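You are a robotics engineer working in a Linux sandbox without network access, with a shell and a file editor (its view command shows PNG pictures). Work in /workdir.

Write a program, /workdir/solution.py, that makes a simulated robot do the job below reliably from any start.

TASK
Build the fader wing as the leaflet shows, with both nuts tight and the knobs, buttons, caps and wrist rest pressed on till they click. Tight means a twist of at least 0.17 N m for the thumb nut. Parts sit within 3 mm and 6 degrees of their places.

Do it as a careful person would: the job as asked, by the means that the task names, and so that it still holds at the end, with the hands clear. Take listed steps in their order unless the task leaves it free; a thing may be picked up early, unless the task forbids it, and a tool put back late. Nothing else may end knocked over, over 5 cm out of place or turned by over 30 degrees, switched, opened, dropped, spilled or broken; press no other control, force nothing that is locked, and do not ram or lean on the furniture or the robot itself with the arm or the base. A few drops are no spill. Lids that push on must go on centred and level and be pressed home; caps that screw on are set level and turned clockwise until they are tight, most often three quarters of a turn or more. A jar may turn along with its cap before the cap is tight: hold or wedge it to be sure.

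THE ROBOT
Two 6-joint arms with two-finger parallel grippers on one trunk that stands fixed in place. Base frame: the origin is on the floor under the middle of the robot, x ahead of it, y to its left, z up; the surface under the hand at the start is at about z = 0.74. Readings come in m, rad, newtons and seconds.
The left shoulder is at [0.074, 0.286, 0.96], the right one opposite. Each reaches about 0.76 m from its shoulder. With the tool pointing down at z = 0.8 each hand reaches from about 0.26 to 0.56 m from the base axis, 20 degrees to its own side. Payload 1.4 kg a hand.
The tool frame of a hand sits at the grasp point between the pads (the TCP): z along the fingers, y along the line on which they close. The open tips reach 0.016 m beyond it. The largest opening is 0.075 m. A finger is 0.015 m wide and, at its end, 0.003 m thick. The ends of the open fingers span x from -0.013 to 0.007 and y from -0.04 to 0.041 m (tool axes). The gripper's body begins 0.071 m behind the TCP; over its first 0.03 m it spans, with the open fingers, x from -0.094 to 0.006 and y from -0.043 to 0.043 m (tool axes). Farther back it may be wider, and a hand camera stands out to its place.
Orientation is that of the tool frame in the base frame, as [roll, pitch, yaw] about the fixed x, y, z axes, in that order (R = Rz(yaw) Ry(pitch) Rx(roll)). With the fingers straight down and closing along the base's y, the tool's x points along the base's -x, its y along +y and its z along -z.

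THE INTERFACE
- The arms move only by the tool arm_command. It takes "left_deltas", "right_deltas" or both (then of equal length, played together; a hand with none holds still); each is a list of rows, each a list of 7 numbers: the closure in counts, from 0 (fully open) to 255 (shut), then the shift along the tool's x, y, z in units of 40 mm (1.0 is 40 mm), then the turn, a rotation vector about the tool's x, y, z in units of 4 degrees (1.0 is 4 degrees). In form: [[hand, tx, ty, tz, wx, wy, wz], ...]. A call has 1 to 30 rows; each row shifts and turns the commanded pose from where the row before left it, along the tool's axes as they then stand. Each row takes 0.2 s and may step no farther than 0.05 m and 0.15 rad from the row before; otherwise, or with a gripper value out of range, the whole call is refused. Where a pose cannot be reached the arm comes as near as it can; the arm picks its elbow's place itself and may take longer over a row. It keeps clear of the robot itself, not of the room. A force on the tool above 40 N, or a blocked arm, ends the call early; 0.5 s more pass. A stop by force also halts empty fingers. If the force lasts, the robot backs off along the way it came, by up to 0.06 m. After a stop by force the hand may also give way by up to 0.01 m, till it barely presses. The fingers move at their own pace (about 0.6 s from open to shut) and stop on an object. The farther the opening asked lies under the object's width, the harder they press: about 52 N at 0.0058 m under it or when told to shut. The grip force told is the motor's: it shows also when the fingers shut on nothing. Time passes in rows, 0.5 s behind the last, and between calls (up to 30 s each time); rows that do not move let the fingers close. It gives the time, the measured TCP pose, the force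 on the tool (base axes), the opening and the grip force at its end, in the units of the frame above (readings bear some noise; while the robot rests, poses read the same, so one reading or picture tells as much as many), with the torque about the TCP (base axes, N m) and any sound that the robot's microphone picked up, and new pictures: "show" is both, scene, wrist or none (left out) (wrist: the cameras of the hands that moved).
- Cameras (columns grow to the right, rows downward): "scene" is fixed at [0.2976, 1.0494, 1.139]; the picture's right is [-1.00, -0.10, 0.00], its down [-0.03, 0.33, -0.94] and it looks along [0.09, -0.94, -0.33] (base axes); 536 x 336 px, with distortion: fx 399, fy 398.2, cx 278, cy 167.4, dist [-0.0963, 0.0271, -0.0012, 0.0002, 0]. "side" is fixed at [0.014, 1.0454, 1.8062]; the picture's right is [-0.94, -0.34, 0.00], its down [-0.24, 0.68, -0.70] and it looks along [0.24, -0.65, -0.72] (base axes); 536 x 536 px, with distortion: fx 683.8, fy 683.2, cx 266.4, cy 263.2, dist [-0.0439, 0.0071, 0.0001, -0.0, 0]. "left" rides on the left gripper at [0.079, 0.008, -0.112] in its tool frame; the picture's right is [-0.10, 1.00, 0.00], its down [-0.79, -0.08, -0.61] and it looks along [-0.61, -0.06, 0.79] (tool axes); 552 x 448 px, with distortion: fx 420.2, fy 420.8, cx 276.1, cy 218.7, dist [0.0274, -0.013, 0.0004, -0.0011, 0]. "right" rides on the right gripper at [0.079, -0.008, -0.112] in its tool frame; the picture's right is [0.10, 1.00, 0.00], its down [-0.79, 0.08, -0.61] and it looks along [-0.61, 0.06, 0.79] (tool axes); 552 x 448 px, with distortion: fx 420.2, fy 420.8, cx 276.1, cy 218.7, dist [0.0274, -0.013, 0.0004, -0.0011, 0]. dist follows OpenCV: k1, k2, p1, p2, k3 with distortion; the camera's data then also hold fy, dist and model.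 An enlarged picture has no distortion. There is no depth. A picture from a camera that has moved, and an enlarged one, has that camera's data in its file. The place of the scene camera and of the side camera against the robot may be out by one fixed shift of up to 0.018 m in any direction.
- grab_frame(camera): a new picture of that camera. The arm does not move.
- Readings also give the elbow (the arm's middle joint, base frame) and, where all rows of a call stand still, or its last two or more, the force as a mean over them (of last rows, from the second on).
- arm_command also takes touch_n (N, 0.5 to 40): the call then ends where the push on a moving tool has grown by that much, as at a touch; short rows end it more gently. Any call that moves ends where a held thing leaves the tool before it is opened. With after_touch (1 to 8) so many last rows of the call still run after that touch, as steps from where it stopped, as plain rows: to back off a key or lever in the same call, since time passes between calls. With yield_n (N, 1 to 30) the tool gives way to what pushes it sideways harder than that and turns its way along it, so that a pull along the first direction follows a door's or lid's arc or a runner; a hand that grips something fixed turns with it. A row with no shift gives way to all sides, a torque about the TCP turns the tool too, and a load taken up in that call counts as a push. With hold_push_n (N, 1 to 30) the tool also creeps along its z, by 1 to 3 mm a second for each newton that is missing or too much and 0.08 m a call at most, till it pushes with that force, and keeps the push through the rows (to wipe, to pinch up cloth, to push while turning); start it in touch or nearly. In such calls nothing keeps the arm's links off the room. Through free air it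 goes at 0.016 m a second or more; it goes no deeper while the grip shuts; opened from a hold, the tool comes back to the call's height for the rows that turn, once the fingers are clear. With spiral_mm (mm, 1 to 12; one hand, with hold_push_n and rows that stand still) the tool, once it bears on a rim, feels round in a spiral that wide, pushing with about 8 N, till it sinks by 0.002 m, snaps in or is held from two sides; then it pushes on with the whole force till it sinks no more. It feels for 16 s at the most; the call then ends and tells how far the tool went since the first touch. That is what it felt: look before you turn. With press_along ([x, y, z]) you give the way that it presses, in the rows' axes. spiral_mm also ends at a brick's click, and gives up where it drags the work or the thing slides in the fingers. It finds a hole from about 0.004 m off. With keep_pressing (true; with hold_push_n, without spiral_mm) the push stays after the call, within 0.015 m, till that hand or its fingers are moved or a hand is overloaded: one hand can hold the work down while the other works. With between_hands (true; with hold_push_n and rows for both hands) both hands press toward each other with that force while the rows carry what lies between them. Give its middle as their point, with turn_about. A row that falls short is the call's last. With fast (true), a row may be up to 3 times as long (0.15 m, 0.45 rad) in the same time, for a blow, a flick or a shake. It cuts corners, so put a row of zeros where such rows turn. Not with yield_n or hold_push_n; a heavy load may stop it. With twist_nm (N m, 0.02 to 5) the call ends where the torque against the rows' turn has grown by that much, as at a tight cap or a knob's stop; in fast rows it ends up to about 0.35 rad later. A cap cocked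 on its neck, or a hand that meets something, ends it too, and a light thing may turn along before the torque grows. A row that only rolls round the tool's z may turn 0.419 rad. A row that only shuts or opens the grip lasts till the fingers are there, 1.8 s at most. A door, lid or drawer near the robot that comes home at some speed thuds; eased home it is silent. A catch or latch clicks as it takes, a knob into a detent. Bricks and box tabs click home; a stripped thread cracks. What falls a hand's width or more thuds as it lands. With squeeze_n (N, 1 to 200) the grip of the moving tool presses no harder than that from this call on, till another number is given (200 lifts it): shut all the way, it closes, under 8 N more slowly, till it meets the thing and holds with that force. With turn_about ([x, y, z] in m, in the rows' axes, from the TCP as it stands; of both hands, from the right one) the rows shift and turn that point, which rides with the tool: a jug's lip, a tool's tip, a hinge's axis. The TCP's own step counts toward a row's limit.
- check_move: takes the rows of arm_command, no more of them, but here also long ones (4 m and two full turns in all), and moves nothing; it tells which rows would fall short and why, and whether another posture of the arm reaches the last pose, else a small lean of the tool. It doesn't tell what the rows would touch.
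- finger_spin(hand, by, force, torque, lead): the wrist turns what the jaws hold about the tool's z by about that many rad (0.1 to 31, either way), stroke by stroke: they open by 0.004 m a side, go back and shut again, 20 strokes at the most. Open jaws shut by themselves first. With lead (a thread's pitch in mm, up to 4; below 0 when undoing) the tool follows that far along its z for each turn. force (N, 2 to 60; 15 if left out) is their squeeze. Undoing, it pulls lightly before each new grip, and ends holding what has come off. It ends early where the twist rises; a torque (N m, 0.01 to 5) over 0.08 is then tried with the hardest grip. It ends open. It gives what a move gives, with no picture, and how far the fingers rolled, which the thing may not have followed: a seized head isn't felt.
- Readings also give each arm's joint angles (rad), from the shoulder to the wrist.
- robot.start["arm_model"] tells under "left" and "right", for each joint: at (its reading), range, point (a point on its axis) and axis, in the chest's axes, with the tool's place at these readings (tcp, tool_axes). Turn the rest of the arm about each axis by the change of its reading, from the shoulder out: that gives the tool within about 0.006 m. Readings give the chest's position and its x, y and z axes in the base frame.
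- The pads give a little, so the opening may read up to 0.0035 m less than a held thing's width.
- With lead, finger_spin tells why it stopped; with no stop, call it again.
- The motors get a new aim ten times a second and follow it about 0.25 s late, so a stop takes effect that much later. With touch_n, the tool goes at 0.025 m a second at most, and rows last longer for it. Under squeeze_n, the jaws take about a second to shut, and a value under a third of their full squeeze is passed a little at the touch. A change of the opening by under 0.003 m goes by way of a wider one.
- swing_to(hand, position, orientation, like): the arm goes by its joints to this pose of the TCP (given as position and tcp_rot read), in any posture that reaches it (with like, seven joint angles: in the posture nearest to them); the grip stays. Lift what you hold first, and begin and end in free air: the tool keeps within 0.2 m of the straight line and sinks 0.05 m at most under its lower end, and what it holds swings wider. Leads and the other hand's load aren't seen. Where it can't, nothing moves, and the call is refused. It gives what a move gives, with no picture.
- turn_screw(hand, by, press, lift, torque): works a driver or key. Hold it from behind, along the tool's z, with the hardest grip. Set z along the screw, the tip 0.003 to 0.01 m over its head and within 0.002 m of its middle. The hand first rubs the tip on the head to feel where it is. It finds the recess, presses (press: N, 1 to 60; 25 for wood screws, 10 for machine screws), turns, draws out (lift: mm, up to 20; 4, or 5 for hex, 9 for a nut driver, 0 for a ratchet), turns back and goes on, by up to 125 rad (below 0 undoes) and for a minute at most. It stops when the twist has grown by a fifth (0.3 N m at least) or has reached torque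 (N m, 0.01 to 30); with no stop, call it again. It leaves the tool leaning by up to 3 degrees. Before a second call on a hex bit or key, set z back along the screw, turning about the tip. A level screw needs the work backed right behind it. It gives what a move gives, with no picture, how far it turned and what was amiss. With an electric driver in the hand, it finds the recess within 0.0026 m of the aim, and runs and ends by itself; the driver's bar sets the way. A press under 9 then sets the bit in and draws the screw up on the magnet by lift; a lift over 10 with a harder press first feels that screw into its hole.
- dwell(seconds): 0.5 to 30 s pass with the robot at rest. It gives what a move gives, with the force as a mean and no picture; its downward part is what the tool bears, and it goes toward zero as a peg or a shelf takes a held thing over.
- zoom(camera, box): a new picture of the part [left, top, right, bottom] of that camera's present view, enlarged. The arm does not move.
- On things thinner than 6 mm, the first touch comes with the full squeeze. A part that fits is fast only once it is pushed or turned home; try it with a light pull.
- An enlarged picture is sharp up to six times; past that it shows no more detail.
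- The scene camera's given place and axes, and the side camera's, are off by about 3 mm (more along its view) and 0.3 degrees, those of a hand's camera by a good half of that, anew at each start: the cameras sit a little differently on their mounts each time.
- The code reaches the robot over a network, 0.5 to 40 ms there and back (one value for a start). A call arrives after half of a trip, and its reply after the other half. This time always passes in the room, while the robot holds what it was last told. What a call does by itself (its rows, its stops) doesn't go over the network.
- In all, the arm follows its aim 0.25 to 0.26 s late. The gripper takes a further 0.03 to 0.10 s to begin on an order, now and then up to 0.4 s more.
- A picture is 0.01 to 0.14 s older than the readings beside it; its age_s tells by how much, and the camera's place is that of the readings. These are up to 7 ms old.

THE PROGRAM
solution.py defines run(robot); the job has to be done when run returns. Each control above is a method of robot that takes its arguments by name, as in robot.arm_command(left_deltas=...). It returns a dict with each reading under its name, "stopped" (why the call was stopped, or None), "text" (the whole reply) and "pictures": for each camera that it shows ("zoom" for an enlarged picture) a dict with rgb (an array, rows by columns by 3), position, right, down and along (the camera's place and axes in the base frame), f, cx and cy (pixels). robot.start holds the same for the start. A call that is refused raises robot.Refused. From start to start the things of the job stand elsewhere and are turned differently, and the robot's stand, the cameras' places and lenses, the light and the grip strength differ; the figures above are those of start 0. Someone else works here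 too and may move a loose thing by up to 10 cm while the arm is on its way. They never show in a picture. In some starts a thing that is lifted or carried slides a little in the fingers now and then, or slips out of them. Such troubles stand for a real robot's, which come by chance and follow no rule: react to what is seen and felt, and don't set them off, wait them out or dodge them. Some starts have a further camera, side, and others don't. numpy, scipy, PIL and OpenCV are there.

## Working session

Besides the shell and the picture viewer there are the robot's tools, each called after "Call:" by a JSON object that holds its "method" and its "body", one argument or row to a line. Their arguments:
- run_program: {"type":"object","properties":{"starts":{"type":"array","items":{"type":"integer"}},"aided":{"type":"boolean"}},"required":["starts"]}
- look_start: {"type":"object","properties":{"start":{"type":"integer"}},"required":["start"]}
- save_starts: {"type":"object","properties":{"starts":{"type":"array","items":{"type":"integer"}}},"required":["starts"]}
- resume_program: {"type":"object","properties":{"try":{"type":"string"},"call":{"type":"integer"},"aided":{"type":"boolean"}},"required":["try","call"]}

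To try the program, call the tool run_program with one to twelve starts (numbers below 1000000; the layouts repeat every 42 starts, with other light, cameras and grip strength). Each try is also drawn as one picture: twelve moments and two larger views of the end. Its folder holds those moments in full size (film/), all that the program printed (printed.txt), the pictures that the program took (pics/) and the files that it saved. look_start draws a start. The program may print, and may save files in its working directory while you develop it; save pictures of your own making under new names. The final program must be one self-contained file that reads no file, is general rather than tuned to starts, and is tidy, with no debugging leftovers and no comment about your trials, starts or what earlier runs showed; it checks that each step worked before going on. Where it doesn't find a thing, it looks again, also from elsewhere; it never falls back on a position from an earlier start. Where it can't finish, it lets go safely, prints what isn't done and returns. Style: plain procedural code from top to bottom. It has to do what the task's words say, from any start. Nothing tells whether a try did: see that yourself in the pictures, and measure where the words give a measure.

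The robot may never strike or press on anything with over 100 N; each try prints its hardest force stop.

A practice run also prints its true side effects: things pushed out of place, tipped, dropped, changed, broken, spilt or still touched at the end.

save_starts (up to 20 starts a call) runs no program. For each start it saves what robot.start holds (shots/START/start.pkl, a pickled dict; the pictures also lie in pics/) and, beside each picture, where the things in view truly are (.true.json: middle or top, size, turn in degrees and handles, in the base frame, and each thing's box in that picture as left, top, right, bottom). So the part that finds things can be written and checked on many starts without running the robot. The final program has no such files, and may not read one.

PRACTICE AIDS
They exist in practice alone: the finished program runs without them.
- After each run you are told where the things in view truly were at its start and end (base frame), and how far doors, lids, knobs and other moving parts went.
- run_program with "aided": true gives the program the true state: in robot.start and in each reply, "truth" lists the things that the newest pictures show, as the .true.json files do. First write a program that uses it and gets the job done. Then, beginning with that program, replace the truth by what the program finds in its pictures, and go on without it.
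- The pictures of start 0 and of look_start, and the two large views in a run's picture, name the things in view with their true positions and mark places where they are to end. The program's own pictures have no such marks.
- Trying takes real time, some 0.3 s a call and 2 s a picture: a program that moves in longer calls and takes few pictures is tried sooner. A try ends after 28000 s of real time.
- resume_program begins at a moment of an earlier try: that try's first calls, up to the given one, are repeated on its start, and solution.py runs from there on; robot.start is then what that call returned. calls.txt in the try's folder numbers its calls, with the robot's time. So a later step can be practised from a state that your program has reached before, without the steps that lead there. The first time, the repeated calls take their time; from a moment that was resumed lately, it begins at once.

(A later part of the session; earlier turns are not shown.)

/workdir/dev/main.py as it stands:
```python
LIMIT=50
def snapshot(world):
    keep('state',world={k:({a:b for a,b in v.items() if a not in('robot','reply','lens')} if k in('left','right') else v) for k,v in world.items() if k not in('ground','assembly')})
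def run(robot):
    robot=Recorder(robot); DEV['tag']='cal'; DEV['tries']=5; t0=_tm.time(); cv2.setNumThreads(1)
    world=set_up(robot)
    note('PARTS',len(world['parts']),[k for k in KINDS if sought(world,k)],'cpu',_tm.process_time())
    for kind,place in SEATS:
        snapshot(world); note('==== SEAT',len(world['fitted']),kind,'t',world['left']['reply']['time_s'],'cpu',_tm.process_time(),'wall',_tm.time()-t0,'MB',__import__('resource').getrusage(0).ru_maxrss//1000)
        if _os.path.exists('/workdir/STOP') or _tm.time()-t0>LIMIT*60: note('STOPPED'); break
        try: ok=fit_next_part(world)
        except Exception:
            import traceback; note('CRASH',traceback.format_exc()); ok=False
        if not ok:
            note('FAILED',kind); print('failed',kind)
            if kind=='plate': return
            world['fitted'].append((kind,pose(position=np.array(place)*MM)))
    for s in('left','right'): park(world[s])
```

Call:
{"method": "run_program", "body": {
  "starts": [0,4,6,2,5,9,13,8]
}}

```text
start 0: the program crashed; ended at 336 s after 196 calls; force stops 0; side effects: none; picture: runs/021_start0/film.png
truly, at the start (base frame, m): fader wing chassis middle [0.39, 0.18, 0.775], turned -90.0 degrees; face plate middle [0.425, 0.45, 0.758], turned -90.0 degrees; motor fader middle [0.475, 0.005, 0.768], turned -88.0 degrees; motor fader middle [0.465, -0.279, 0.759], turned 71.0 degrees; motor fader middle [0.579, -0.201, 0.759], turned -175.0 degrees; motor fader middle [0.474, -0.147, 0.768], turned 93.0 degrees; wrist rest middle [0.238, 0.448, 0.759], turned 88.0 degrees; fader cap middle [0.203, -0.089, 0.747], turned 30.0 degrees; mute button middle [0.377, -0.288, 0.746], turned 91.0 degrees; green knob middle [0.542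, 0.066, 0.758], turned 139.0 degrees; fader cap middle [0.486, -0.195, 0.756], turned -175.0 degrees; mute button middle [0.204, 0.151, 0.746], turned 92.0 degrees; red knob middle [0.199, -0.188, 0.749], turned 101.0 degrees; fader cap middle [0.375, -0.105, 0.756], turned -82.0 degrees; mute button middle [0.535, -0.057, 0.755], turned 6.0 degrees; blue knob middle [0.204, 0.043, 0.749], turned 126.0 degrees
truly, at the end (base frame, m): fader wing chassis middle [0.39, 0.18, 0.775], turned -90.0 degrees; face plate middle [0.381, 0.413, 0.758], turned -91.0 degrees; motor fader middle [0.475, 0.005, 0.768], turned -88.0 degrees; motor fader middle [0.465, -0.279, 0.759], turned 71.0 degrees; motor fader middle [0.579, -0.201, 0.759], turned -175.0 degrees; motor fader middle [0.474, -0.147, 0.768], turned 93.0 degrees; wrist rest middle [0.238, 0.448, 0.759], turned 88.0 degrees; fader cap middle [0.203, -0.089, 0.747], turned 30.0 degrees; mute button middle [0.377, -0.288, 0.746], turned 91.0 degrees; green knob middle [0.542, 0.066, 0.758], turned 139.0 degrees; fader cap middle [0.486, -0.195, 0.756], turned -175.0 degrees; mute button middle [0.204, 0.151, 0.746], turned 92.0 degrees; red knob middle [0.199, -0.188, 0.749], turned 101.0 degrees; fader cap middle [0.375, -0.105, 0.756], turned -82.0 degrees; mute button middle [0.535, -0.057, 0.755], turned 6.0 degrees; blue knob middle [0.204, 0.043, 0.749], turned 126.0 degrees
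Traceback (most recent call last):
  File "solution.py", line 1686, in run
    leave(world,trials(world,'plate',4,[(0,0),(3,0),(3,5),(3,10),(2,0)])[0],'plate')
                ~~~~~~^^^^^^^^^^^^^^^^^^^^^^^^^^^^^^^^^^^^^^^^^^^^^^^^^^
  File "solution.py", line 1640, in trials
    move,hold=take(world,kind,index); arm=move['arm']; planned=inv(world['chassis'])@move['goal']
              ~~~~^^^^^^^^^^^^^^^^^^
  File "solution.py", line 1630, in take
    move=choose_move(world,kind)
  File "solution.py", line 1247, in choose_move
    if min(move["cost"] for move in moves) > 2.2:
       ~~~^^^^^^^^^^^^^^^^^^^^^^^^^^^^^^^^
ValueError: min() iterable argument is empty

start 4: the program ran to its end; ended at 1073 s after 576 calls; force stops 0; side effects: none; picture: runs/021_start4/film.png
truly, at the start (base frame, m): fader wing chassis middle [0.44, 0.18, 0.775], turned -90.0 degrees; face plate middle [0.475, 0.45, 0.758], turned -90.0 degrees; motor fader middle [0.525, 0.005, 0.768], turned -88.0 degrees; motor fader middle [0.525, -0.05, 0.768], turned -93.0 degrees; motor fader middle [0.525, -0.105, 0.768], turned -89.0 degrees; motor fader middle [0.4, -0.276, 0.759], turned 96.0 degrees; wrist rest middle [0.321, 0.45, 0.759], turned -90.0 degrees; fader cap middle [0.346, -0.157, 0.756], turned -11.0 degrees; mute button middle [0.638, -0.089, 0.746], turned -33.0 degrees; green knob middle [0.26, 0.321, 0.748], turned -103.0 degrees; fader cap middle [0.341, -0.194, 0.756], turned 70.0 degrees; mute button middle [0.248, -0.224, 0.746], turned 42.0 degrees; red knob middle [0.261, 0.105, 0.749], turned -65.0 degrees; fader cap middle [0.448, -0.235, 0.747], turned 106.0 degrees; mute button middle [0.387, -0.171, 0.755], turned -66.0 degrees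; blue knob middle [0.25, -0.145, 0.749], turned 12.0 degrees
truly, at the end (base frame, m): fader wing chassis middle [0.44, 0.18, 0.775], turned -90.0 degrees; face plate middle [0.455, 0.179, 0.791], turned -90.0 degrees; motor fader middle [0.525, 0.005, 0.768], turned -88.0 degrees; motor fader middle [0.525, -0.05, 0.768], turned -93.0 degrees; motor fader middle [0.525, -0.105, 0.768], turned -89.0 degrees; motor fader middle [0.4, -0.276, 0.759], turned 96.0 degrees; wrist rest middle [0.321, 0.45, 0.759], turned -90.0 degrees; fader cap middle [0.346, -0.157, 0.756], turned -11.0 degrees; mute button middle [0.638, -0.089, 0.746], turned -33.0 degrees; green knob middle [0.26, 0.321, 0.748], turned -103.0 degrees; mute button middle [0.248, -0.224, 0.746], turned 42.0 degrees; red knob middle [0.261, 0.105, 0.749], turned -65.0 degrees; fader cap middle [0.448, -0.235, 0.747], turned 106.0 degrees; mute button middle [0.387, -0.171, 0.755], turned -66.0 degrees; blue knob middle [0.25, -0.145, 0.749], turned 12.0 degrees; fader cap middle [0.277, -0.279, 0.747], turned 42.0 degrees

start 6: the program ran to its end; ended at 1063 s after 577 calls; force stops 0; side effects: none; picture: runs/021_start6/film.png
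truly, at the start (base frame, m): fader wing chassis middle [0.44, 0.28, 0.775], turned -90.0 degrees; face plate middle [0.474, 0.55, 0.758], turned -90.0 degrees; motor fader middle [0.525, 0.105, 0.768], turned -88.0 degrees; motor fader middle [0.525, 0.05, 0.768], turned -93.0 degrees; motor fader middle [0.525, -0.142, 0.764], turned 54.0 degrees; motor fader middle [0.525, -0.06, 0.768], turned -92.0 degrees; wrist rest middle [0.264, 0.576, 0.755], turned -88.0 degrees; fader cap middle [0.269, 0.068, 0.747], turned -2.0 degrees; mute button middle [0.262, 0.137, 0.746], turned -170.0 degrees; green knob middle [0.318, -0.098, 0.758], turned -176.0 degrees; fader cap middle [0.27, -0.089, 0.752], turned -121.0 degrees; mute button middle [0.688, -0.014, 0.746], turned 120.0 degrees; red knob middle [0.586, -0.003, 0.758], turned -92.0 degrees; fader cap middle [0.406, -0.161, 0.747], turned -96.0 degrees; mute button middle [0.267, 0.285, 0.748], turned 115.0 degrees; blue knob middle [0.271, -0.177, 0.749], turned -97.0 degrees
truly, at the end (base frame, m): fader wing chassis middle [0.44, 0.28, 0.775], turned -90.0 degrees; face plate middle [0.455, 0.28, 0.791], turned -90.0 degrees; motor fader middle [0.525, 0.105, 0.768], turned -88.0 degrees; motor fader middle [0.525, 0.05, 0.768], turned -93.0 degrees; motor fader middle [0.525, -0.142, 0.764], turned 54.0 degrees; motor fader middle [0.525, -0.06, 0.768], turned -92.0 degrees; wrist rest middle [0.264, 0.576, 0.755], turned -89.0 degrees; fader cap middle [0.269, 0.068, 0.747], turned -2.0 degrees; mute button middle [0.262, 0.137, 0.746], turned -170.0 degrees; green knob middle [0.318, -0.098, 0.758], turned -176.0 degrees; fader cap middle [0.27, -0.089, 0.752], turned -121.0 degrees; mute button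 middle [0.688, -0.014, 0.746], turned 120.0 degrees; red knob middle [0.586, -0.003, 0.758], turned -92.0 degrees; fader cap middle [0.406, -0.161, 0.747], turned -96.0 degrees; mute button middle [0.267, 0.285, 0.748], turned 115.0 degrees; blue knob middle [0.271, -0.177, 0.749], turned -97.0 degrees

start 2: the program ran to its end; ended at 1028 s after 615 calls; force stops 0; side effects: wing cap0 is still touched; picture: runs/021_start2/film.png
truly, at the start (base frame, m): fader wing chassis middle [0.39, 0.18, 0.775], turned -90.0 degrees; face plate middle [0.424, 0.45, 0.758], turned -90.0 degrees; motor fader middle [0.475, 0.005, 0.768], turned -88.0 degrees; motor fader middle [0.579, -0.121, 0.748], turned 175.0 degrees; motor fader middle [0.475, -0.105, 0.768], turned -89.0 degrees; motor fader middle [0.261, -0.268, 0.763], turned -13.0 degrees; wrist rest middle [0.271, 0.45, 0.759], turned -90.0 degrees; fader cap middle [0.201, -0.067, 0.747], turned -60.0 degrees; mute button middle [0.214, -0.154, 0.746], turned 139.0 degrees; green knob middle [0.199, 0.157, 0.749], turned -146.0 degrees; fader cap middle [0.392, -0.267, 0.747], turned 75.0 degrees; mute button middle [0.2, 0.034, 0.746], turned -74.0 degrees; red knob middle [0.466, -0.149, 0.758], turned 105.0 degrees; fader cap middle [0.472, -0.272, 0.747], turned -123.0 degrees; mute button middle [0.272, -0.182, 0.755], turned -177.0 degrees; blue knob middle [0.206, -0.115, 0.749], turned 149.0 degrees
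truly, at the end (base frame, m): fader wing chassis middle [0.39, 0.18, 0.775], turned -90.0 degrees; face plate middle [0.424, 0.45, 0.758], turned -90.0 degrees; motor fader middle [0.356, 0.234, 0.782], turned -90.0 degrees; motor fader middle [0.579, -0.121, 0.748], turned 175.0 degrees; motor fader middle [0.475, -0.105, 0.768], turned -89.0 degrees; motor fader middle [0.26, -0.27, 0.763], turned -13.0 degrees; wrist rest middle [0.271, 0.45, 0.759], turned -90.0 degrees; fader cap middle [0.34, 0.234, 0.799], turned -90.0 degrees; mute button middle [0.214, -0.154, 0.746], turned 139.0 degrees; green knob middle [0.199, 0.157, 0.749], turned -146.0 degrees; fader cap middle [0.392, -0.267, 0.747], turned 75.0 degrees; mute button middle [0.2, 0.034, 0.746], turned -74.0 degrees; red knob middle [0.466, -0.149, 0.758], turned 105.0 degrees; fader cap middle [0.472, -0.272, 0.747], turned -123.0 degrees; mute button middle [0.272, -0.182, 0.755], turned -177.0 degrees; blue knob middle [0.206, -0.115, 0.749], turned 149.0 degrees
solution.py:488: RuntimeWarning: invalid value encountered in cast
  cv2.fillConvexPoly(mask, cv2.convexHull(project(view, carry(frame, solid * MM)).astype(np.int32)), 1)

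start 5: the program ran to its end; ended at 975 s after 564 calls; force stops 0; side effects: wing cap2 is still touched; picture: runs/021_start5/film.png
truly, at the start (base frame, m): fader wing chassis middle [0.44, 0.28, 0.775], turned -90.0 degrees; face plate middle [0.474, 0.55, 0.758], turned -90.0 degrees; motor fader middle [0.525, 0.105, 0.768], turned -88.0 degrees; motor fader middle [0.525, 0.05, 0.768], turned -93.0 degrees; motor fader middle [0.362, -0.069, 0.768], turned -112.0 degrees; motor fader middle [0.257, -0.098, 0.759], turned 9.0 degrees; wrist rest middle [0.291, 0.596, 0.759], turned 91.0 degrees; fader cap middle [0.612, 0.02, 0.747], turned -166.0 degrees; mute button middle [0.373, 0.105, 0.755], turned -84.0 degrees; green knob middle [0.492, -0.171, 0.749], turned -75.0 degrees; fader cap middle [0.363, -0.177, 0.747], turned 90.0 degrees; mute button middle [0.251, 0.263, 0.746], turned 155.0 degrees; red knob middle [0.588, -0.036, 0.758], turned 123.0 degrees; fader cap middle [0.488, -0.05, 0.756], turned 174.0 degrees; mute button middle [0.525, -0.086, 0.755], turned 9.0 degrees; blue knob middle [0.371, -0.138, 0.748], turned -175.0 degrees
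truly, at the end (base frame, m): fader wing chassis middle [0.44, 0.28, 0.775], turned -90.0 degrees; face plate middle [0.474, 0.55, 0.758], turned -90.0 degrees; motor fader middle [0.525, 0.105, 0.768], turned -88.0 degrees; motor fader middle [0.525, 0.05, 0.768], turned -93.0 degrees; motor fader middle [0.409, 0.332, 0.806], turned -90.0 degrees; motor fader middle [0.257, -0.098, 0.759], turned 9.0 degrees; wrist rest middle [0.291, 0.596, 0.759], turned 91.0 degrees; fader cap middle [0.612, 0.02, 0.747], turned -166.0 degrees; mute button middle [0.373, 0.105, 0.755], turned -84.0 degrees; green knob middle [0.492, -0.171, 0.749], turned -75.0 degrees; fader cap middle [0.363, -0.177, 0.747], turned 90.0 degrees; mute button middle [0.251, 0.263, 0.746], turned 155.0 degrees; red knob middle [0.588, -0.036, 0.758], turned 123.0 degrees; fader cap middle [0.393, 0.333, 0.823], turned -90.0 degrees; mute button middle [0.525, -0.086, 0.755], turned 9.0 degrees; blue knob middle [0.371, -0.138, 0.748], turned -175.0 degrees
solution.py:488: RuntimeWarning: invalid value encountered in cast
  cv2.fillConvexPoly(mask, cv2.convexHull(project(view, carry(frame, solid * MM)).astype(np.int32)), 1)

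start 9: the program crashed; ended at 387 s after 222 calls; force stops 0; side effects: none; picture: runs/021_start9/film.png
truly, at the start (base frame, m): fader wing chassis middle [0.44, 0.23, 0.775], turned -90.0 degrees; face plate middle [0.474, 0.5, 0.758], turned -90.0 degrees; motor fader middle [0.525, 0.055, 0.768], turned -88.0 degrees; motor fader middle [0.525, 0.0, 0.768], turned -93.0 degrees; motor fader middle [0.525, -0.055, 0.768], turned -89.0 degrees; motor fader middle [0.525, -0.11, 0.768], turned -92.0 degrees; wrist rest middle [0.321, 0.5, 0.759], turned -90.0 degrees; fader cap middle [0.64, 0.005, 0.747], turned 20.0 degrees; mute button middle [0.249, -0.171, 0.746], turned 122.0 degrees; green knob middle [0.248, 0.145, 0.749], turned 43.0 degrees; fader cap middle [0.596, 0.154, 0.756], turned -174.0 degrees; mute button middle [0.428, -0.093, 0.755], turned -95.0 degrees; red knob middle [0.487, -0.23, 0.749], turned -167.0 degrees; fader cap middle [0.289, -0.236, 0.747], turned -42.0 degrees; mute button middle [0.331, -0.144, 0.755], turned -8.0 degrees; blue knob middle [0.267, -0.066, 0.749], turned -19.0 degrees
truly, at the end (base frame, m): fader wing chassis middle [0.44, 0.23, 0.775], turned -90.0 degrees; face plate middle [0.474, 0.5, 0.758], turned -90.0 degrees; motor fader middle [0.524, 0.055, 0.768], turned -87.0 degrees; motor fader middle [0.525, 0.0, 0.768], turned -93.0 degrees; motor fader middle [0.525, -0.055, 0.768], turned -89.0 degrees; motor fader middle [0.525, -0.11, 0.768], turned -92.0 degrees; wrist rest middle [0.321, 0.5, 0.759], turned -90.0 degrees; fader cap middle [0.64, 0.005, 0.747], turned 20.0 degrees; mute button middle [0.249, -0.171, 0.746], turned 122.0 degrees; green knob middle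 [0.248, 0.145, 0.749], turned 43.0 degrees; fader cap middle [0.596, 0.154, 0.756], turned -174.0 degrees; mute button middle [0.428, -0.093, 0.755], turned -95.0 degrees; red knob middle [0.487, -0.23, 0.749], turned -167.0 degrees; fader cap middle [0.289, -0.236, 0.747], turned -42.0 degrees; mute button middle [0.331, -0.144, 0.755], turned -8.0 degrees; blue knob middle [0.267, -0.066, 0.749], turned -19.0 degrees
Traceback (most recent call last):
  File "solution.py", line 1689, in run
    leave(world,trials(world,'fader',0,plan)[0],'fader'); trials(world,'cap',15,plan)
                ~~~~~~~~~~~~~~~~~~~~~~~~~~~~^^^
TypeError: 'NoneType' object is not subscriptable

start 13: the program ran to its end; ended at 755 s after 452 calls; force stops 0; side effects: wing rest is still touched; picture: runs/021_start13/film.png
truly, at the start (base frame, m): fader wing chassis middle [0.44, 0.28, 0.775], turned -90.0 degrees; face plate middle [0.474, 0.55, 0.758], turned -90.0 degrees; motor fader middle [0.525, 0.105, 0.768], turned -88.0 degrees; motor fader middle [0.525, 0.05, 0.768], turned -93.0 degrees; motor fader middle [0.479, -0.102, 0.768], turned -83.0 degrees; motor fader middle [0.554, -0.059, 0.768], turned -83.0 degrees; wrist rest middle [0.321, 0.55, 0.759], turned -90.0 degrees; fader cap middle [0.675, 0.02, 0.747], turned 77.0 degrees; mute button middle [0.479, -0.163, 0.746], turned -163.0 degrees; green knob middle [0.261, 0.14, 0.749], turned 110.0 degrees; fader cap middle [0.25, -0.08, 0.747], turned 51.0 degrees; mute button middle [0.26, -0.027, 0.746], turned 174.0 degrees; red knob middle [0.405, -0.195, 0.749], turned -149.0 degrees; fader cap middle [0.365, -0.201, 0.747], turned -113.0 degrees; mute button middle [0.263, 0.056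, 0.746], turned -133.0 degrees; blue knob middle [0.271, 0.272, 0.749], turned -113.0 degrees
truly, at the end (base frame, m): fader wing chassis middle [0.44, 0.28, 0.775], turned -90.0 degrees; face plate middle [0.474, 0.55, 0.758], turned -90.0 degrees; motor fader middle [0.525, 0.105, 0.768], turned -88.0 degrees; motor fader middle [0.525, 0.05, 0.768], turned -93.0 degrees; motor fader middle [0.479, -0.102, 0.768], turned -83.0 degrees; motor fader middle [0.554, -0.059, 0.768], turned -83.0 degrees; wrist rest middle [0.327, 0.283, 0.79], turned 91.0 degrees; fader cap middle [0.675, 0.02, 0.747], turned 77.0 degrees; mute button middle [0.479, -0.163, 0.746], turned -163.0 degrees; green knob middle [0.261, 0.14, 0.749], turned 110.0 degrees; fader cap middle [0.25, -0.08, 0.747], turned 51.0 degrees; mute button middle [0.26, -0.027, 0.746], turned 174.0 degrees; red knob middle [0.405, -0.195, 0.749], turned -149.0 degrees; fader cap middle [0.365, -0.201, 0.747], turned -113.0 degrees; mute button middle [0.263, 0.056, 0.746], turned -133.0 degrees; blue knob middle [0.271, 0.272, 0.749], turned -113.0 degrees

start 8: the program ran to its end; ended at 826 s after 493 calls; force stops 0; side effects: wing rest is still touched; picture: runs/021_start8/film.png
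truly, at the start (base frame, m): fader wing chassis middle [0.39, 0.18, 0.775], turned -90.0 degrees; face plate middle [0.425, 0.45, 0.758], turned -90.0 degrees; motor fader middle [0.413, -0.294, 0.759], turned 146.0 degrees; motor fader middle [0.475, -0.05, 0.768], turned -93.0 degrees; motor fader middle [0.475, -0.105, 0.768], turned -89.0 degrees; motor fader middle [0.475, -0.16, 0.768], turned -92.0 degrees; wrist rest middle [0.248, 0.531, 0.759], turned 96.0 degrees; fader cap middle [0.375, 0.005, 0.756], turned -95.0 degrees; mute button middle [0.541, 0.123, 0.755], turned -132.0 degrees; green knob middle [0.232, 0.296, 0.758], turned 133.0 degrees; fader cap middle [0.264, -0.207, 0.756], turned 167.0 degrees; mute button middle [0.219, -0.196, 0.748], turned 116.0 degrees; red knob middle [0.487, -0.201, 0.758], turned -32.0 degrees; fader cap middle [0.3, -0.246, 0.747], turned -153.0 degrees; mute button middle [0.201, 0.11, 0.746], turned 55.0 degrees; blue knob middle [0.231, -0.264, 0.749], turned -69.0 degrees
truly, at the end (base frame, m): fader wing chassis middle [0.39, 0.18, 0.775], turned -90.0 degrees; face plate middle [0.425, 0.45, 0.758], turned -90.0 degrees; motor fader middle [0.413, -0.294, 0.759], turned 146.0 degrees; motor fader middle [0.475, -0.05, 0.768], turned -93.0 degrees; motor fader middle [0.475, -0.105, 0.768], turned -89.0 degrees; motor fader middle [0.475, -0.16, 0.768], turned -92.0 degrees; wrist rest middle [0.279, 0.18, 0.786], turned -90.0 degrees; fader cap middle [0.375, 0.005, 0.756], turned -95.0 degrees; mute button middle [0.541, 0.123, 0.755], turned -132.0 degrees; green knob middle [0.232, 0.296, 0.758], turned 133.0 degrees; fader cap middle [0.264, -0.207, 0.756], turned 167.0 degrees; mute button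 middle [0.219, -0.196, 0.748], turned 116.0 degrees; red knob middle [0.487, -0.201, 0.758], turned -32.0 degrees; fader cap middle [0.3, -0.246, 0.747], turned -153.0 degrees; mute button middle [0.201, 0.11, 0.746], turned 55.0 degrees; blue knob middle [0.231, -0.264, 0.749], turned -69.0 degrees
solution.py:488: RuntimeWarning: invalid value encountered in cast
  cv2.fillConvexPoly(mask, cv2.convexHull(project(view, carry(frame, solid * MM)).astype(np.int32)), 1)
```

```bash
cd /workdir && wc -l src/*.py dev/main.py dev/x6.py && for k in 4 6; do echo "== $k"; grep -E "TRIAL|SPIN|NUT|BACK" runs/021_start$k/log.txt | cut -c1-200 | head -70; done
```

```text
   82 src/a_head.py
  137 src/b_shapes.py
  247 src/c_arm.py
  172 src/d_vision.py
  147 src/e_moves.py
  325 src/f_find.py
  148 src/g_grasp.py
  343 src/h_work.py
   18 dev/main.py
   66 dev/x6.py
 1685 total
== 4
[272] TRIAL plate aside [0. 0.] m0 miss 1.9 dip [-1.9  0.2 16.5] w[-0.4  0.4 10.3] g[-0.2  1.8  3.5] p [-1.3  0.5 -0.5  6.7  4.8 -2.5] 
[291] TRIAL plate aside [ 2.7 -1.3] m0 miss 0.3 dip [-0.6 -1.2 17.8] w[ 0.1 -0.  17.8] w[-0.   0.3 17.6] w[-1.6 -0.6 17.6] w[-2.8  2.5 15.8] g[-2.8  2.5  2.7] p [-3.3  2.2  1.3  8.5 15.  -2.7] 
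[304] TRIAL plate aside [-2.8  1. ] m5 miss 1.4 dip [-0.2 -0.  17.4] S[ 3.4  3.4 -2.3] 19s F[-8.0, 0.7, 2.5] g[2.2 0.4 1. ] p [ 2.   1.  -1.4 -3.1 -2.9  1. ] 
[317] TRIAL plate aside [ 2.9 -0.9] m10 miss 0.3 dip [-0.8  0.6 17.5] S[-3.   3.9 -1.5] 17s F[-5.2, 0.9, -1.0] g[-3.5  1.7  2.5] p [-3.4  1.9  1.1 -4.  15.3  1.8] 
[329] TRIAL plate aside [-1.9 -0.5] m0 miss 0.6 dip [-0.6  0.4 17.7] w[ 1.5  1.3 13.6] g[0.6 0.1 3.6] p [ 1.   2.  -0.7  7.2 -0.2  3.8] 
[346] TRIAL plate aside [0. 0.] m0 miss 1.2 dip [-0.8 -0.1 17.6] w[-0.8  0.4 13.4] g[-0.7  0.7  1.2] p [-0.3  0.5 -1.   5.6  2.  -0.1] 
[375] TRIAL nut aside [-0. -0.] m0 miss 0.9 dip [-1.  -0.8  5.9] w[2.4 1.4 1.1] g[ 1.1  0.7 -1. ] p [ 1.6  0.3 -4.1  4.6 -2.8  0.8] 
[376] SPIN first [ 0.5  2.1  1.6  3.5 -5.7 21.7] [  1.  -20.2  12.6  -9.1  16.   27.5] 0.030 20.700 54.000 
[379] BACK [-0.3 -0.7  0.1 -5.2  6.6 -0.9]
[381] NUT 0.550 [-0.   0.2  7. ]
[384] SPIN 8 [ 0.   4.4 -2.  13.3 -3.5  7.9] [ -0.  -24.9   4.4   0.3   0.   11.5] 0.020 21.100 7.700 
[387] BACK [-0.9 -0.3  0.6 -4.4  3.2  3.1]
[389] NUT 0.580 [-0.1  0.2  6.4]
[392] SPIN 8 [-0.   5.3  0.2 15.6 -3.5  9.6] [ -0.8 -20.4   7.1  -6.4   2.   11.7] 0.060 21.000 5.000 
[395] BACK [-0.3  0.1  1.8 -4.4  5.9 -0.9]
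[397] NUT 0.557 [-0.1  0.2  5.8]
[403] SPIN 8 [-0.2  5.1 -0.1 12.7  1.9  9.4] [ -1.3 -23.8  12.  -12.5  -1.   10.4] 0.020 21.100 5.400 
[406] BACK [-0.3  0.7  1.5 -4.1  4.8  2.3]
[408] NUT 0.552 [-0.1  0.1  5.3]
[412] SPIN 8 [-0.5  4.2  0.5  2.6 -0.2 12.4] [ -2.4 -18.6   8.3  -9.7  -9.4  11.8] 0.050 21.000 5.000 
[415] BACK [-0.1 -0.   1.7 -5.2  7.2  4.8]
[417] NUT 0.532 [-0.   0.2  4.5]
[421] SPIN 8 [-0.6  4.8  1.3  5.6  1.  15. ] [ -2.6 -18.1  11.1 -14.8  -6.8  14. ] 0.070 21.000 4.600 
[424] BACK [-0.5  0.5  2.1 -6.   0.1 -1.8]
[426] NUT 0.564 [0.  0.2 4. ]
[430] SPIN 8 [-0.2  5.   1.5  3.8  4.5 12.3] [ -4.5 -20.2  16.  -20.6  -9.1   9. ] 0.070 21.000 5.400 
[433] BACK [ 0.7  0.9  2.7 -6.8  5.5 -1.9]
[435] NUT 0.520 [-0.   0.1  3.5]
[441] SPIN 8 [-0.7  3.7  0.9  2.9  5.2  4.9] [ -1.9 -20.   13.1 -18.4 -10.    5. ] 0.030 21.000 5.000 
[444] BACK [-0.8  1.1  3.5 -7.8  5.5  2.4]
[446] NUT 0.543 [-0.1  0.2  2.9]
[452] SPIN 8 [-0.6  4.2  1.9  1.7  3.7  7.6] [ -3.2 -17.1  13.3 -19.9 -10.8   5.9] 0.070 21.100 5.400 
[455] BACK [ 0.8  1.2  3.4 -8.   4.9 -1.3]
[457] NUT 0.550 [-0.   0.1  2.4]
[463] SPIN 8 [-1.1  3.2  1.6 -0.8  5.3  0.3] [ -2.  -16.5  11.4 -19.7 -13.4   0.9] 0.050 21.000 5.800 
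[466] BACK [-0.   2.5  3.5  0.2  5.9 -0.8]
[468] NUT 0.533 [-0.   0.1  1.7]
[476] SPIN 8 [ 0.6  5.8  3.1  3.8  3.4 20.2] [ -6.7 -18.8  21.5 -26.4  -8.6  14.7] 0.110 21.200 5.900 
[479] BACK [-0.8  1.6  4.1 -7.4  8.3  1. ]
[481] NUT 0.518 [-0.   0.1  1.6]
[487] SPIN 8 [ 0.1  5.9  4.2  3.   4.9 19.7] [ -7.2 -15.6  22.2 -31.7  -9.6  13.7] 0.090 21.200 4.500 
[490] BACK [-0.   1.3  3.6 -7.1  5.7 -0.6]
[492] NUT 0.538 [-0.   0.1  1.5]
[498] SPIN 8 [ 0.5  6.1  4.1  2.6  6.5 20.7] [ -8.4 -18.2  25.9 -34.3 -10.2  13.5] 0.090 21.000 7.000 
[501] BACK [-0.6  1.8  4.4 -5.2  8.2  1.4]
[503] NUT 0.546 [-0.   0.1  1.4]
[509] SPIN 8 [ 0.3  5.9  4.7  4.6  1.1 17.2] [ -6.3 -12.6  19.  -28.2  -7.2  12.2] 0.140 21.000 5.400 
[512] BACK [-0.5  1.3  4.8 -5.3  4.1  2.1]
[514] NUT 0.554 [-0.   0.1  1.4]
[520] SPIN 5 [-0.4  5.6  5.3  6.3  3.7 16.4] [ -4.7 -11.9  20.4 -33.2  -6.3  12.9] 0.040 21.100 3.400 
[523] BACK [-0.6  1.8  4.7 -5.4  5.1 -0.8]
[525] NUT 0.560 [-0.1  0.1  1.4]
[531] SPIN 12 [  14.7    9.4    4.8  -36.7  -54.2 2365.4] [-2.6 -0.4 -1.4  4.9  4.7 19.4] 0.010 0.000 28.300 
[534] BACK [ 1.3  0.7  1.2 -2.2 -1.7  0.6]
[536] NUT 0.546 [-0.1  0.1  1.5]
[539] SPIN 16 [-1.   3.   0.7 14.   1.7 10.2] [  2.4 -21.2  11.6 -14.8   0.6  18.2] 0.100 20.900 12.600 
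[542] BACK [ 0.3 -0.5  0.2 -2.4  0.3 -1. ]
[544] NUT 0.515 [-0.1  0.1  1.4]
[547] SPIN 20 [-0.6  3.7  0.5 14.8 -1.1  7.8] [  1.4 -20.4   8.9 -10.4   1.8  14.2] 0.050 20.900 15.500 
[550] BACK [-1.6  0.1  0.8 -1.7  7.4  2.5]
[552] NUT 0.508 [-0.2  0.1  1.5]
[556] SPIN 26 [  15.6    2.     2.3  -42.7  -55.4 2031.4] [-1.6  1.5 -2.   3.7 -0.3 21.3] 0.050 0.000 0.200 
[559] BACK [-0.8 -1.4  0.4 -2.8  3.4 -1. ]
[561] NUT 0.586 [0.  0.2 1.2]
[564] SPIN 34 [  16.3    2.5    2.1  -46.3  -61.2 2014.1] [-0.2  0.5  0.1  1.8  0.3 15.7] 0.010 0.000 41.500 
[567] BACK [-0.9 -0.7  1.1 -2.4  3.2 -3.3]
[569] NUT 0.550 [-0.   0.2  1.2]
[574] SPIN 200 [ -7.7 -13.3  -0.2 -52.6  27.4  -2.2] [ 1.1  0.1  0.2 -0.8 -1.9 -0.9] -0.030 0.000 41.500 
== 6
[274] TRIAL plate aside [-0. -0.] m0 miss 0.8 dip [-1.2  0.2 17.2] w[-1.5  0.2 11.1] g[-1.5  1.2  3.6] p [-1.7  1.  -0.4  1.1  9.   1. ] 
[291] TRIAL plate aside [ 1.5 -2.6] m0 miss 0.5 dip [ 1.  -0.6 19. ] w[ 1.7 -0.7 18.7] w[ 1.3  0.6 18.8] w[-0.2  0.8 18.3] w[-2.   0.1 18.3] p [-2.1  0.9 17.8 -4.1 19.3  0.1] 
[308] TRIAL plate aside [-2.2  2.1] m5 miss 2.5 dip [ 0.1 -0.6 17.5] S[ 1.1 -4.5 -2.2] 19s F[0.7, 3.7, 3.0] g[-0.4 -0.7  2.7] p [-0.5 -0.5 -1.   5.4  4.   1.5] 
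[328] TRIAL plate aside [-0.4  3. ] m10 miss 2.1 dip [ 0.  -0.3 18.9] S[-1.3 -3.4 -1.6] 4s F[-5.6, -0.1, -1.9] g[-1.5 -1.8  1.3] p [-1.6 -1.1 -0.4 -1.9  8.6  0.6] 
[342] TRIAL plate aside [ 1.6 -1.1] m0 miss 0.5 dip [ 0.1 -0.4 18.4] w[ 0.5  0.6 18.2] w[ 0.4  0.4 18.2] w[-0.6 -0.1 18.2] w[-3.4  0.4 15.5] g[-3.3  1.5  3.6] p [-3.5  1.1 -0.3  3.3 16.7 -0.1] 
[362] TRIAL plate aside [ 0. -0.] m0 miss 0.3 dip [-2.2 -0.3 16.1] w[-1.3 -0.2  9.7] g[-1.5  0.1  2.2] p [-1.8  0.  -0.5  0.4  8.6  0.6] 
[395] TRIAL nut aside [-0.  0.] m0 miss 0.4 dip [-1.  -0.2  6.1] w[1.  1.8 2.8] g[ 0.2  1.2 -1. ] p [ 0.6  1.6 -3.6 -0.9 -0.8  3.7] 
[396] SPIN first [ -1.5  -2.4  -1.6 -11.9   1.1   8.9] [  4.3 -23.9   6.1  -6.1 -11.6  19.3] 0.070 20.800 55.000 
[399] BACK [-0.1  0.3 -0.4 -1.4  4.1 -3.8]
[401] NUT 0.529 [-0.2  0.1  6.6]
[404] SPIN 8 [-1.7  1.7 -1.6 -3.6  6.5  8.3] [ -0.4 -26.2  11.5 -11.9   8.3  11.2] 0.050 21.100 6.800 
[407] BACK [ 0.5  1.2  0.1  0.2  3.2 -2.1]
[409] NUT 0.589 [-0.2  0.2  5.6]
[412] SPIN 8 [-1.4  1.7  0.5 -2.8  4.1 10.2] [ -0.2 -21.4  13.6 -16.3   8.6  13.5] 0.060 21.100 6.200 
[415] BACK [ 0.9  1.1  0.1 -3.   6.3 -1. ]
[417] NUT 0.525 [-0.1  0.2  5.3]
[420] SPIN 8 [-1.6  2.6  0.3 -9.3 12.8 15.7] [ -3.4 -28.4  25.5 -30.4   3.7  13.7] 0.030 21.100 5.500 
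[423] BACK [ 1.6  1.7  0.6 -3.4  5.3 -1.5]
[425] NUT 0.576 [-0.2  0.3  4.5]
[431] SPIN 8 [-1.2  2.7 -0.2 -4.8  9.6 16.2] [ -2.1 -28.6  22.1 -23.4   7.4  15.9] 0.070 21.100 5.200 
[434] BACK [ 1.7  2.1  1.2 -0.9  1.2 -6.5]
[436] NUT 0.581 [-0.3  0.2  3.9]
[439] SPIN 8 [-1.5  2.5  1.4 -6.9 13.7 12.9] [ -2.3 -26.8  27.4 -34.8   5.6  12.4] 0.050 21.100 5.500 
[442] BACK [ 1.1  2.2  0.8 -3.5  6.1 -0.9]
[444] NUT 0.622 [-0.3  0.3  3.3]
[449] SPIN 8 [-1.2  3.   2.5 -5.7 13.4 14.2] [ -2.9 -25.6  30.3 -38.6   6.6  12.9] 0.030 21.100 5.400 
[452] BACK [ 2.1  2.3  1.5 -3.3  3.8 -4.8]
[454] NUT 0.595 [-0.3  0.2  2.8]
[459] SPIN 8 [-1.6  2.9  1.2 -9.3 11.7 13.8] [ -4.3 -25.8  25.1 -31.8   3.3  10.7] 0.080 21.100 4.800 
[462] BACK [ 2.5  3.   1.3 -5.   4.9 -4.5]
[464] NUT 0.614 [-0.2  0.3  2.1]
[470] SPIN 8 [-1.7  3.   2.8 -5.1 11.   9.8] [ -2.9 -21.3  24.7 -35.1   7.1   8.4] 0.050 21.100 5.200 
[473] BACK [ 2.3  2.8  1.3 -5.2  4.8 -4.2]
[475] NUT 0.593 [-0.2  0.3  1.6]
[480] SPIN 8 [-1.2  3.7  2.7 -3.6 12.6 17.4] [ -3.6 -25.5  30.5 -38.    8.4  15.2] 0.010 21.100 5.300 
[483] BACK [ 2.4  3.1  1.4 -4.2  7.3 -2.8]
[485] NUT 0.608 [-0.2  0.3  1.1]
[492] SPIN 8 [-1.6  3.3  1.4 -9.4 11.3 17.2] [ -5.4 -25.4  25.5 -32.5   3.1  13. ] 0.090 21.300 5.800 
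[495] BACK [ 1.8  3.3  0.8 -4.6  3.7 -2.2]
[497] NUT 0.546 [-0.1  0.2  0.8]
[503] SPIN 8 [  15.4    3.8    3.7  -36.8  -37.7 1873.5] [ 0.5 -0.4  1.1  2.5  1.5 16.5] 0.030 0.000 42.600 
[506] BACK [-0.5  0.7 -0.2 -0.4  4.6 -4.8]
[508] NUT 0.526 [-0.1  0.1  0.7]
[511] SPIN 8 [-1.1  0.7 -0.3 -0.3  7.4 15. ] [  1.9 -26.8  18.1 -18.6  11.9  22.3] 0.120 21.100 6.600 
[514] BACK [-0.4  1.3 -0.8 -0.5  5.  -6.2]
[516] NUT 0.572 [-0.2  0.2  0.6]
[519] SPIN 8 [  15.5   -2.8   -0.1  -51.3  -42.1 1639.5] [ 0.9 -0.4  0.1  2.9  1.4 15.9] 0.020 0.000 8.700 
[522] BACK [ 0.3 -0.1 -0.7  0.6  3.5 -5.6]
[524] NUT 0.544 [-0.1  0.3  0.7]
[527] SPIN 5 [  4.  -15.9   0.2 -57.9 -14.2 502.2] [ 1.4 -1.7  4.7 -1.2 -2.5 17.5] 0.070 0.000 41.300 
[530] BACK [-0.6  0.1 -0.4 -1.3  4.9 -6.7]
[532] NUT 0.550 [-0.1  0.   1.2]
[535] SPIN 12 [-1.3  0.3 -0.1 -1.7  5.6 14.3] [  2.1 -24.2  15.  -16.4   9.8  21.9] 0.060 21.100 9.600 
[538] BACK [-0.1  1.   0.4  1.1  1.  -2.8]
[540] NUT 0.546 [-0.1  0.1  0.9]
[543] SPIN 16 [-1.4  1.7  1.   0.6  8.5  9.2] [  0.6 -23.6  18.9 -23.7  12.3  14.2] 0.050 21.100 12.300 
[546] BACK [-0.6  1.5  0.4 -1.4  3.5 -7. ]
[548] NUT 0.573 [-0.2  0.2  0.5]
[551] SPIN 20 [  13.9    9.2    3.3  -25.2  -66.7 2264.5] [ 0.5  0.6 -1.2  2.2  1.3 14.5] 0.030 0.000 5.600 
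[554] BACK [-0.4  1.5  0.2  2.9  2.  -2.7]
[556] NUT 0.553 [-0.1  0.1  0.7]
[559] SPIN 26 [  11.7   12.9    1.4  -18.9  -78.9 2589.3] [ 0.5  0.5 -0.1  0.7  1.8 16.4] 0.040 0.000 42.500 
[562] BACK [ 0.1  0.8 -0.1 -0.7  1.8 -7.6]
[564] NUT 0.580 [-0.2  0.2  0.6]
[567] SPIN 34 [  15.4    6.8    2.2  -33.1  -60.9 2212.7] [ 0.3 -0.2  0.4  0.7  0.2 20.2] 0.040 0.000 42.400 
[570] BACK [ 0.7  0.8  0.5 -3.6 -1.2 -5.7]
[572] NUT 0.577 [-0.2  0.3  0.7]
[575] SPIN 200 [  14.2    8.9    3.4  -25.7  -72.4 2370.6] [ 1.1 -0.6  0.8  0.8  0.2 14.1] 0.060 0.000 41.800 
```

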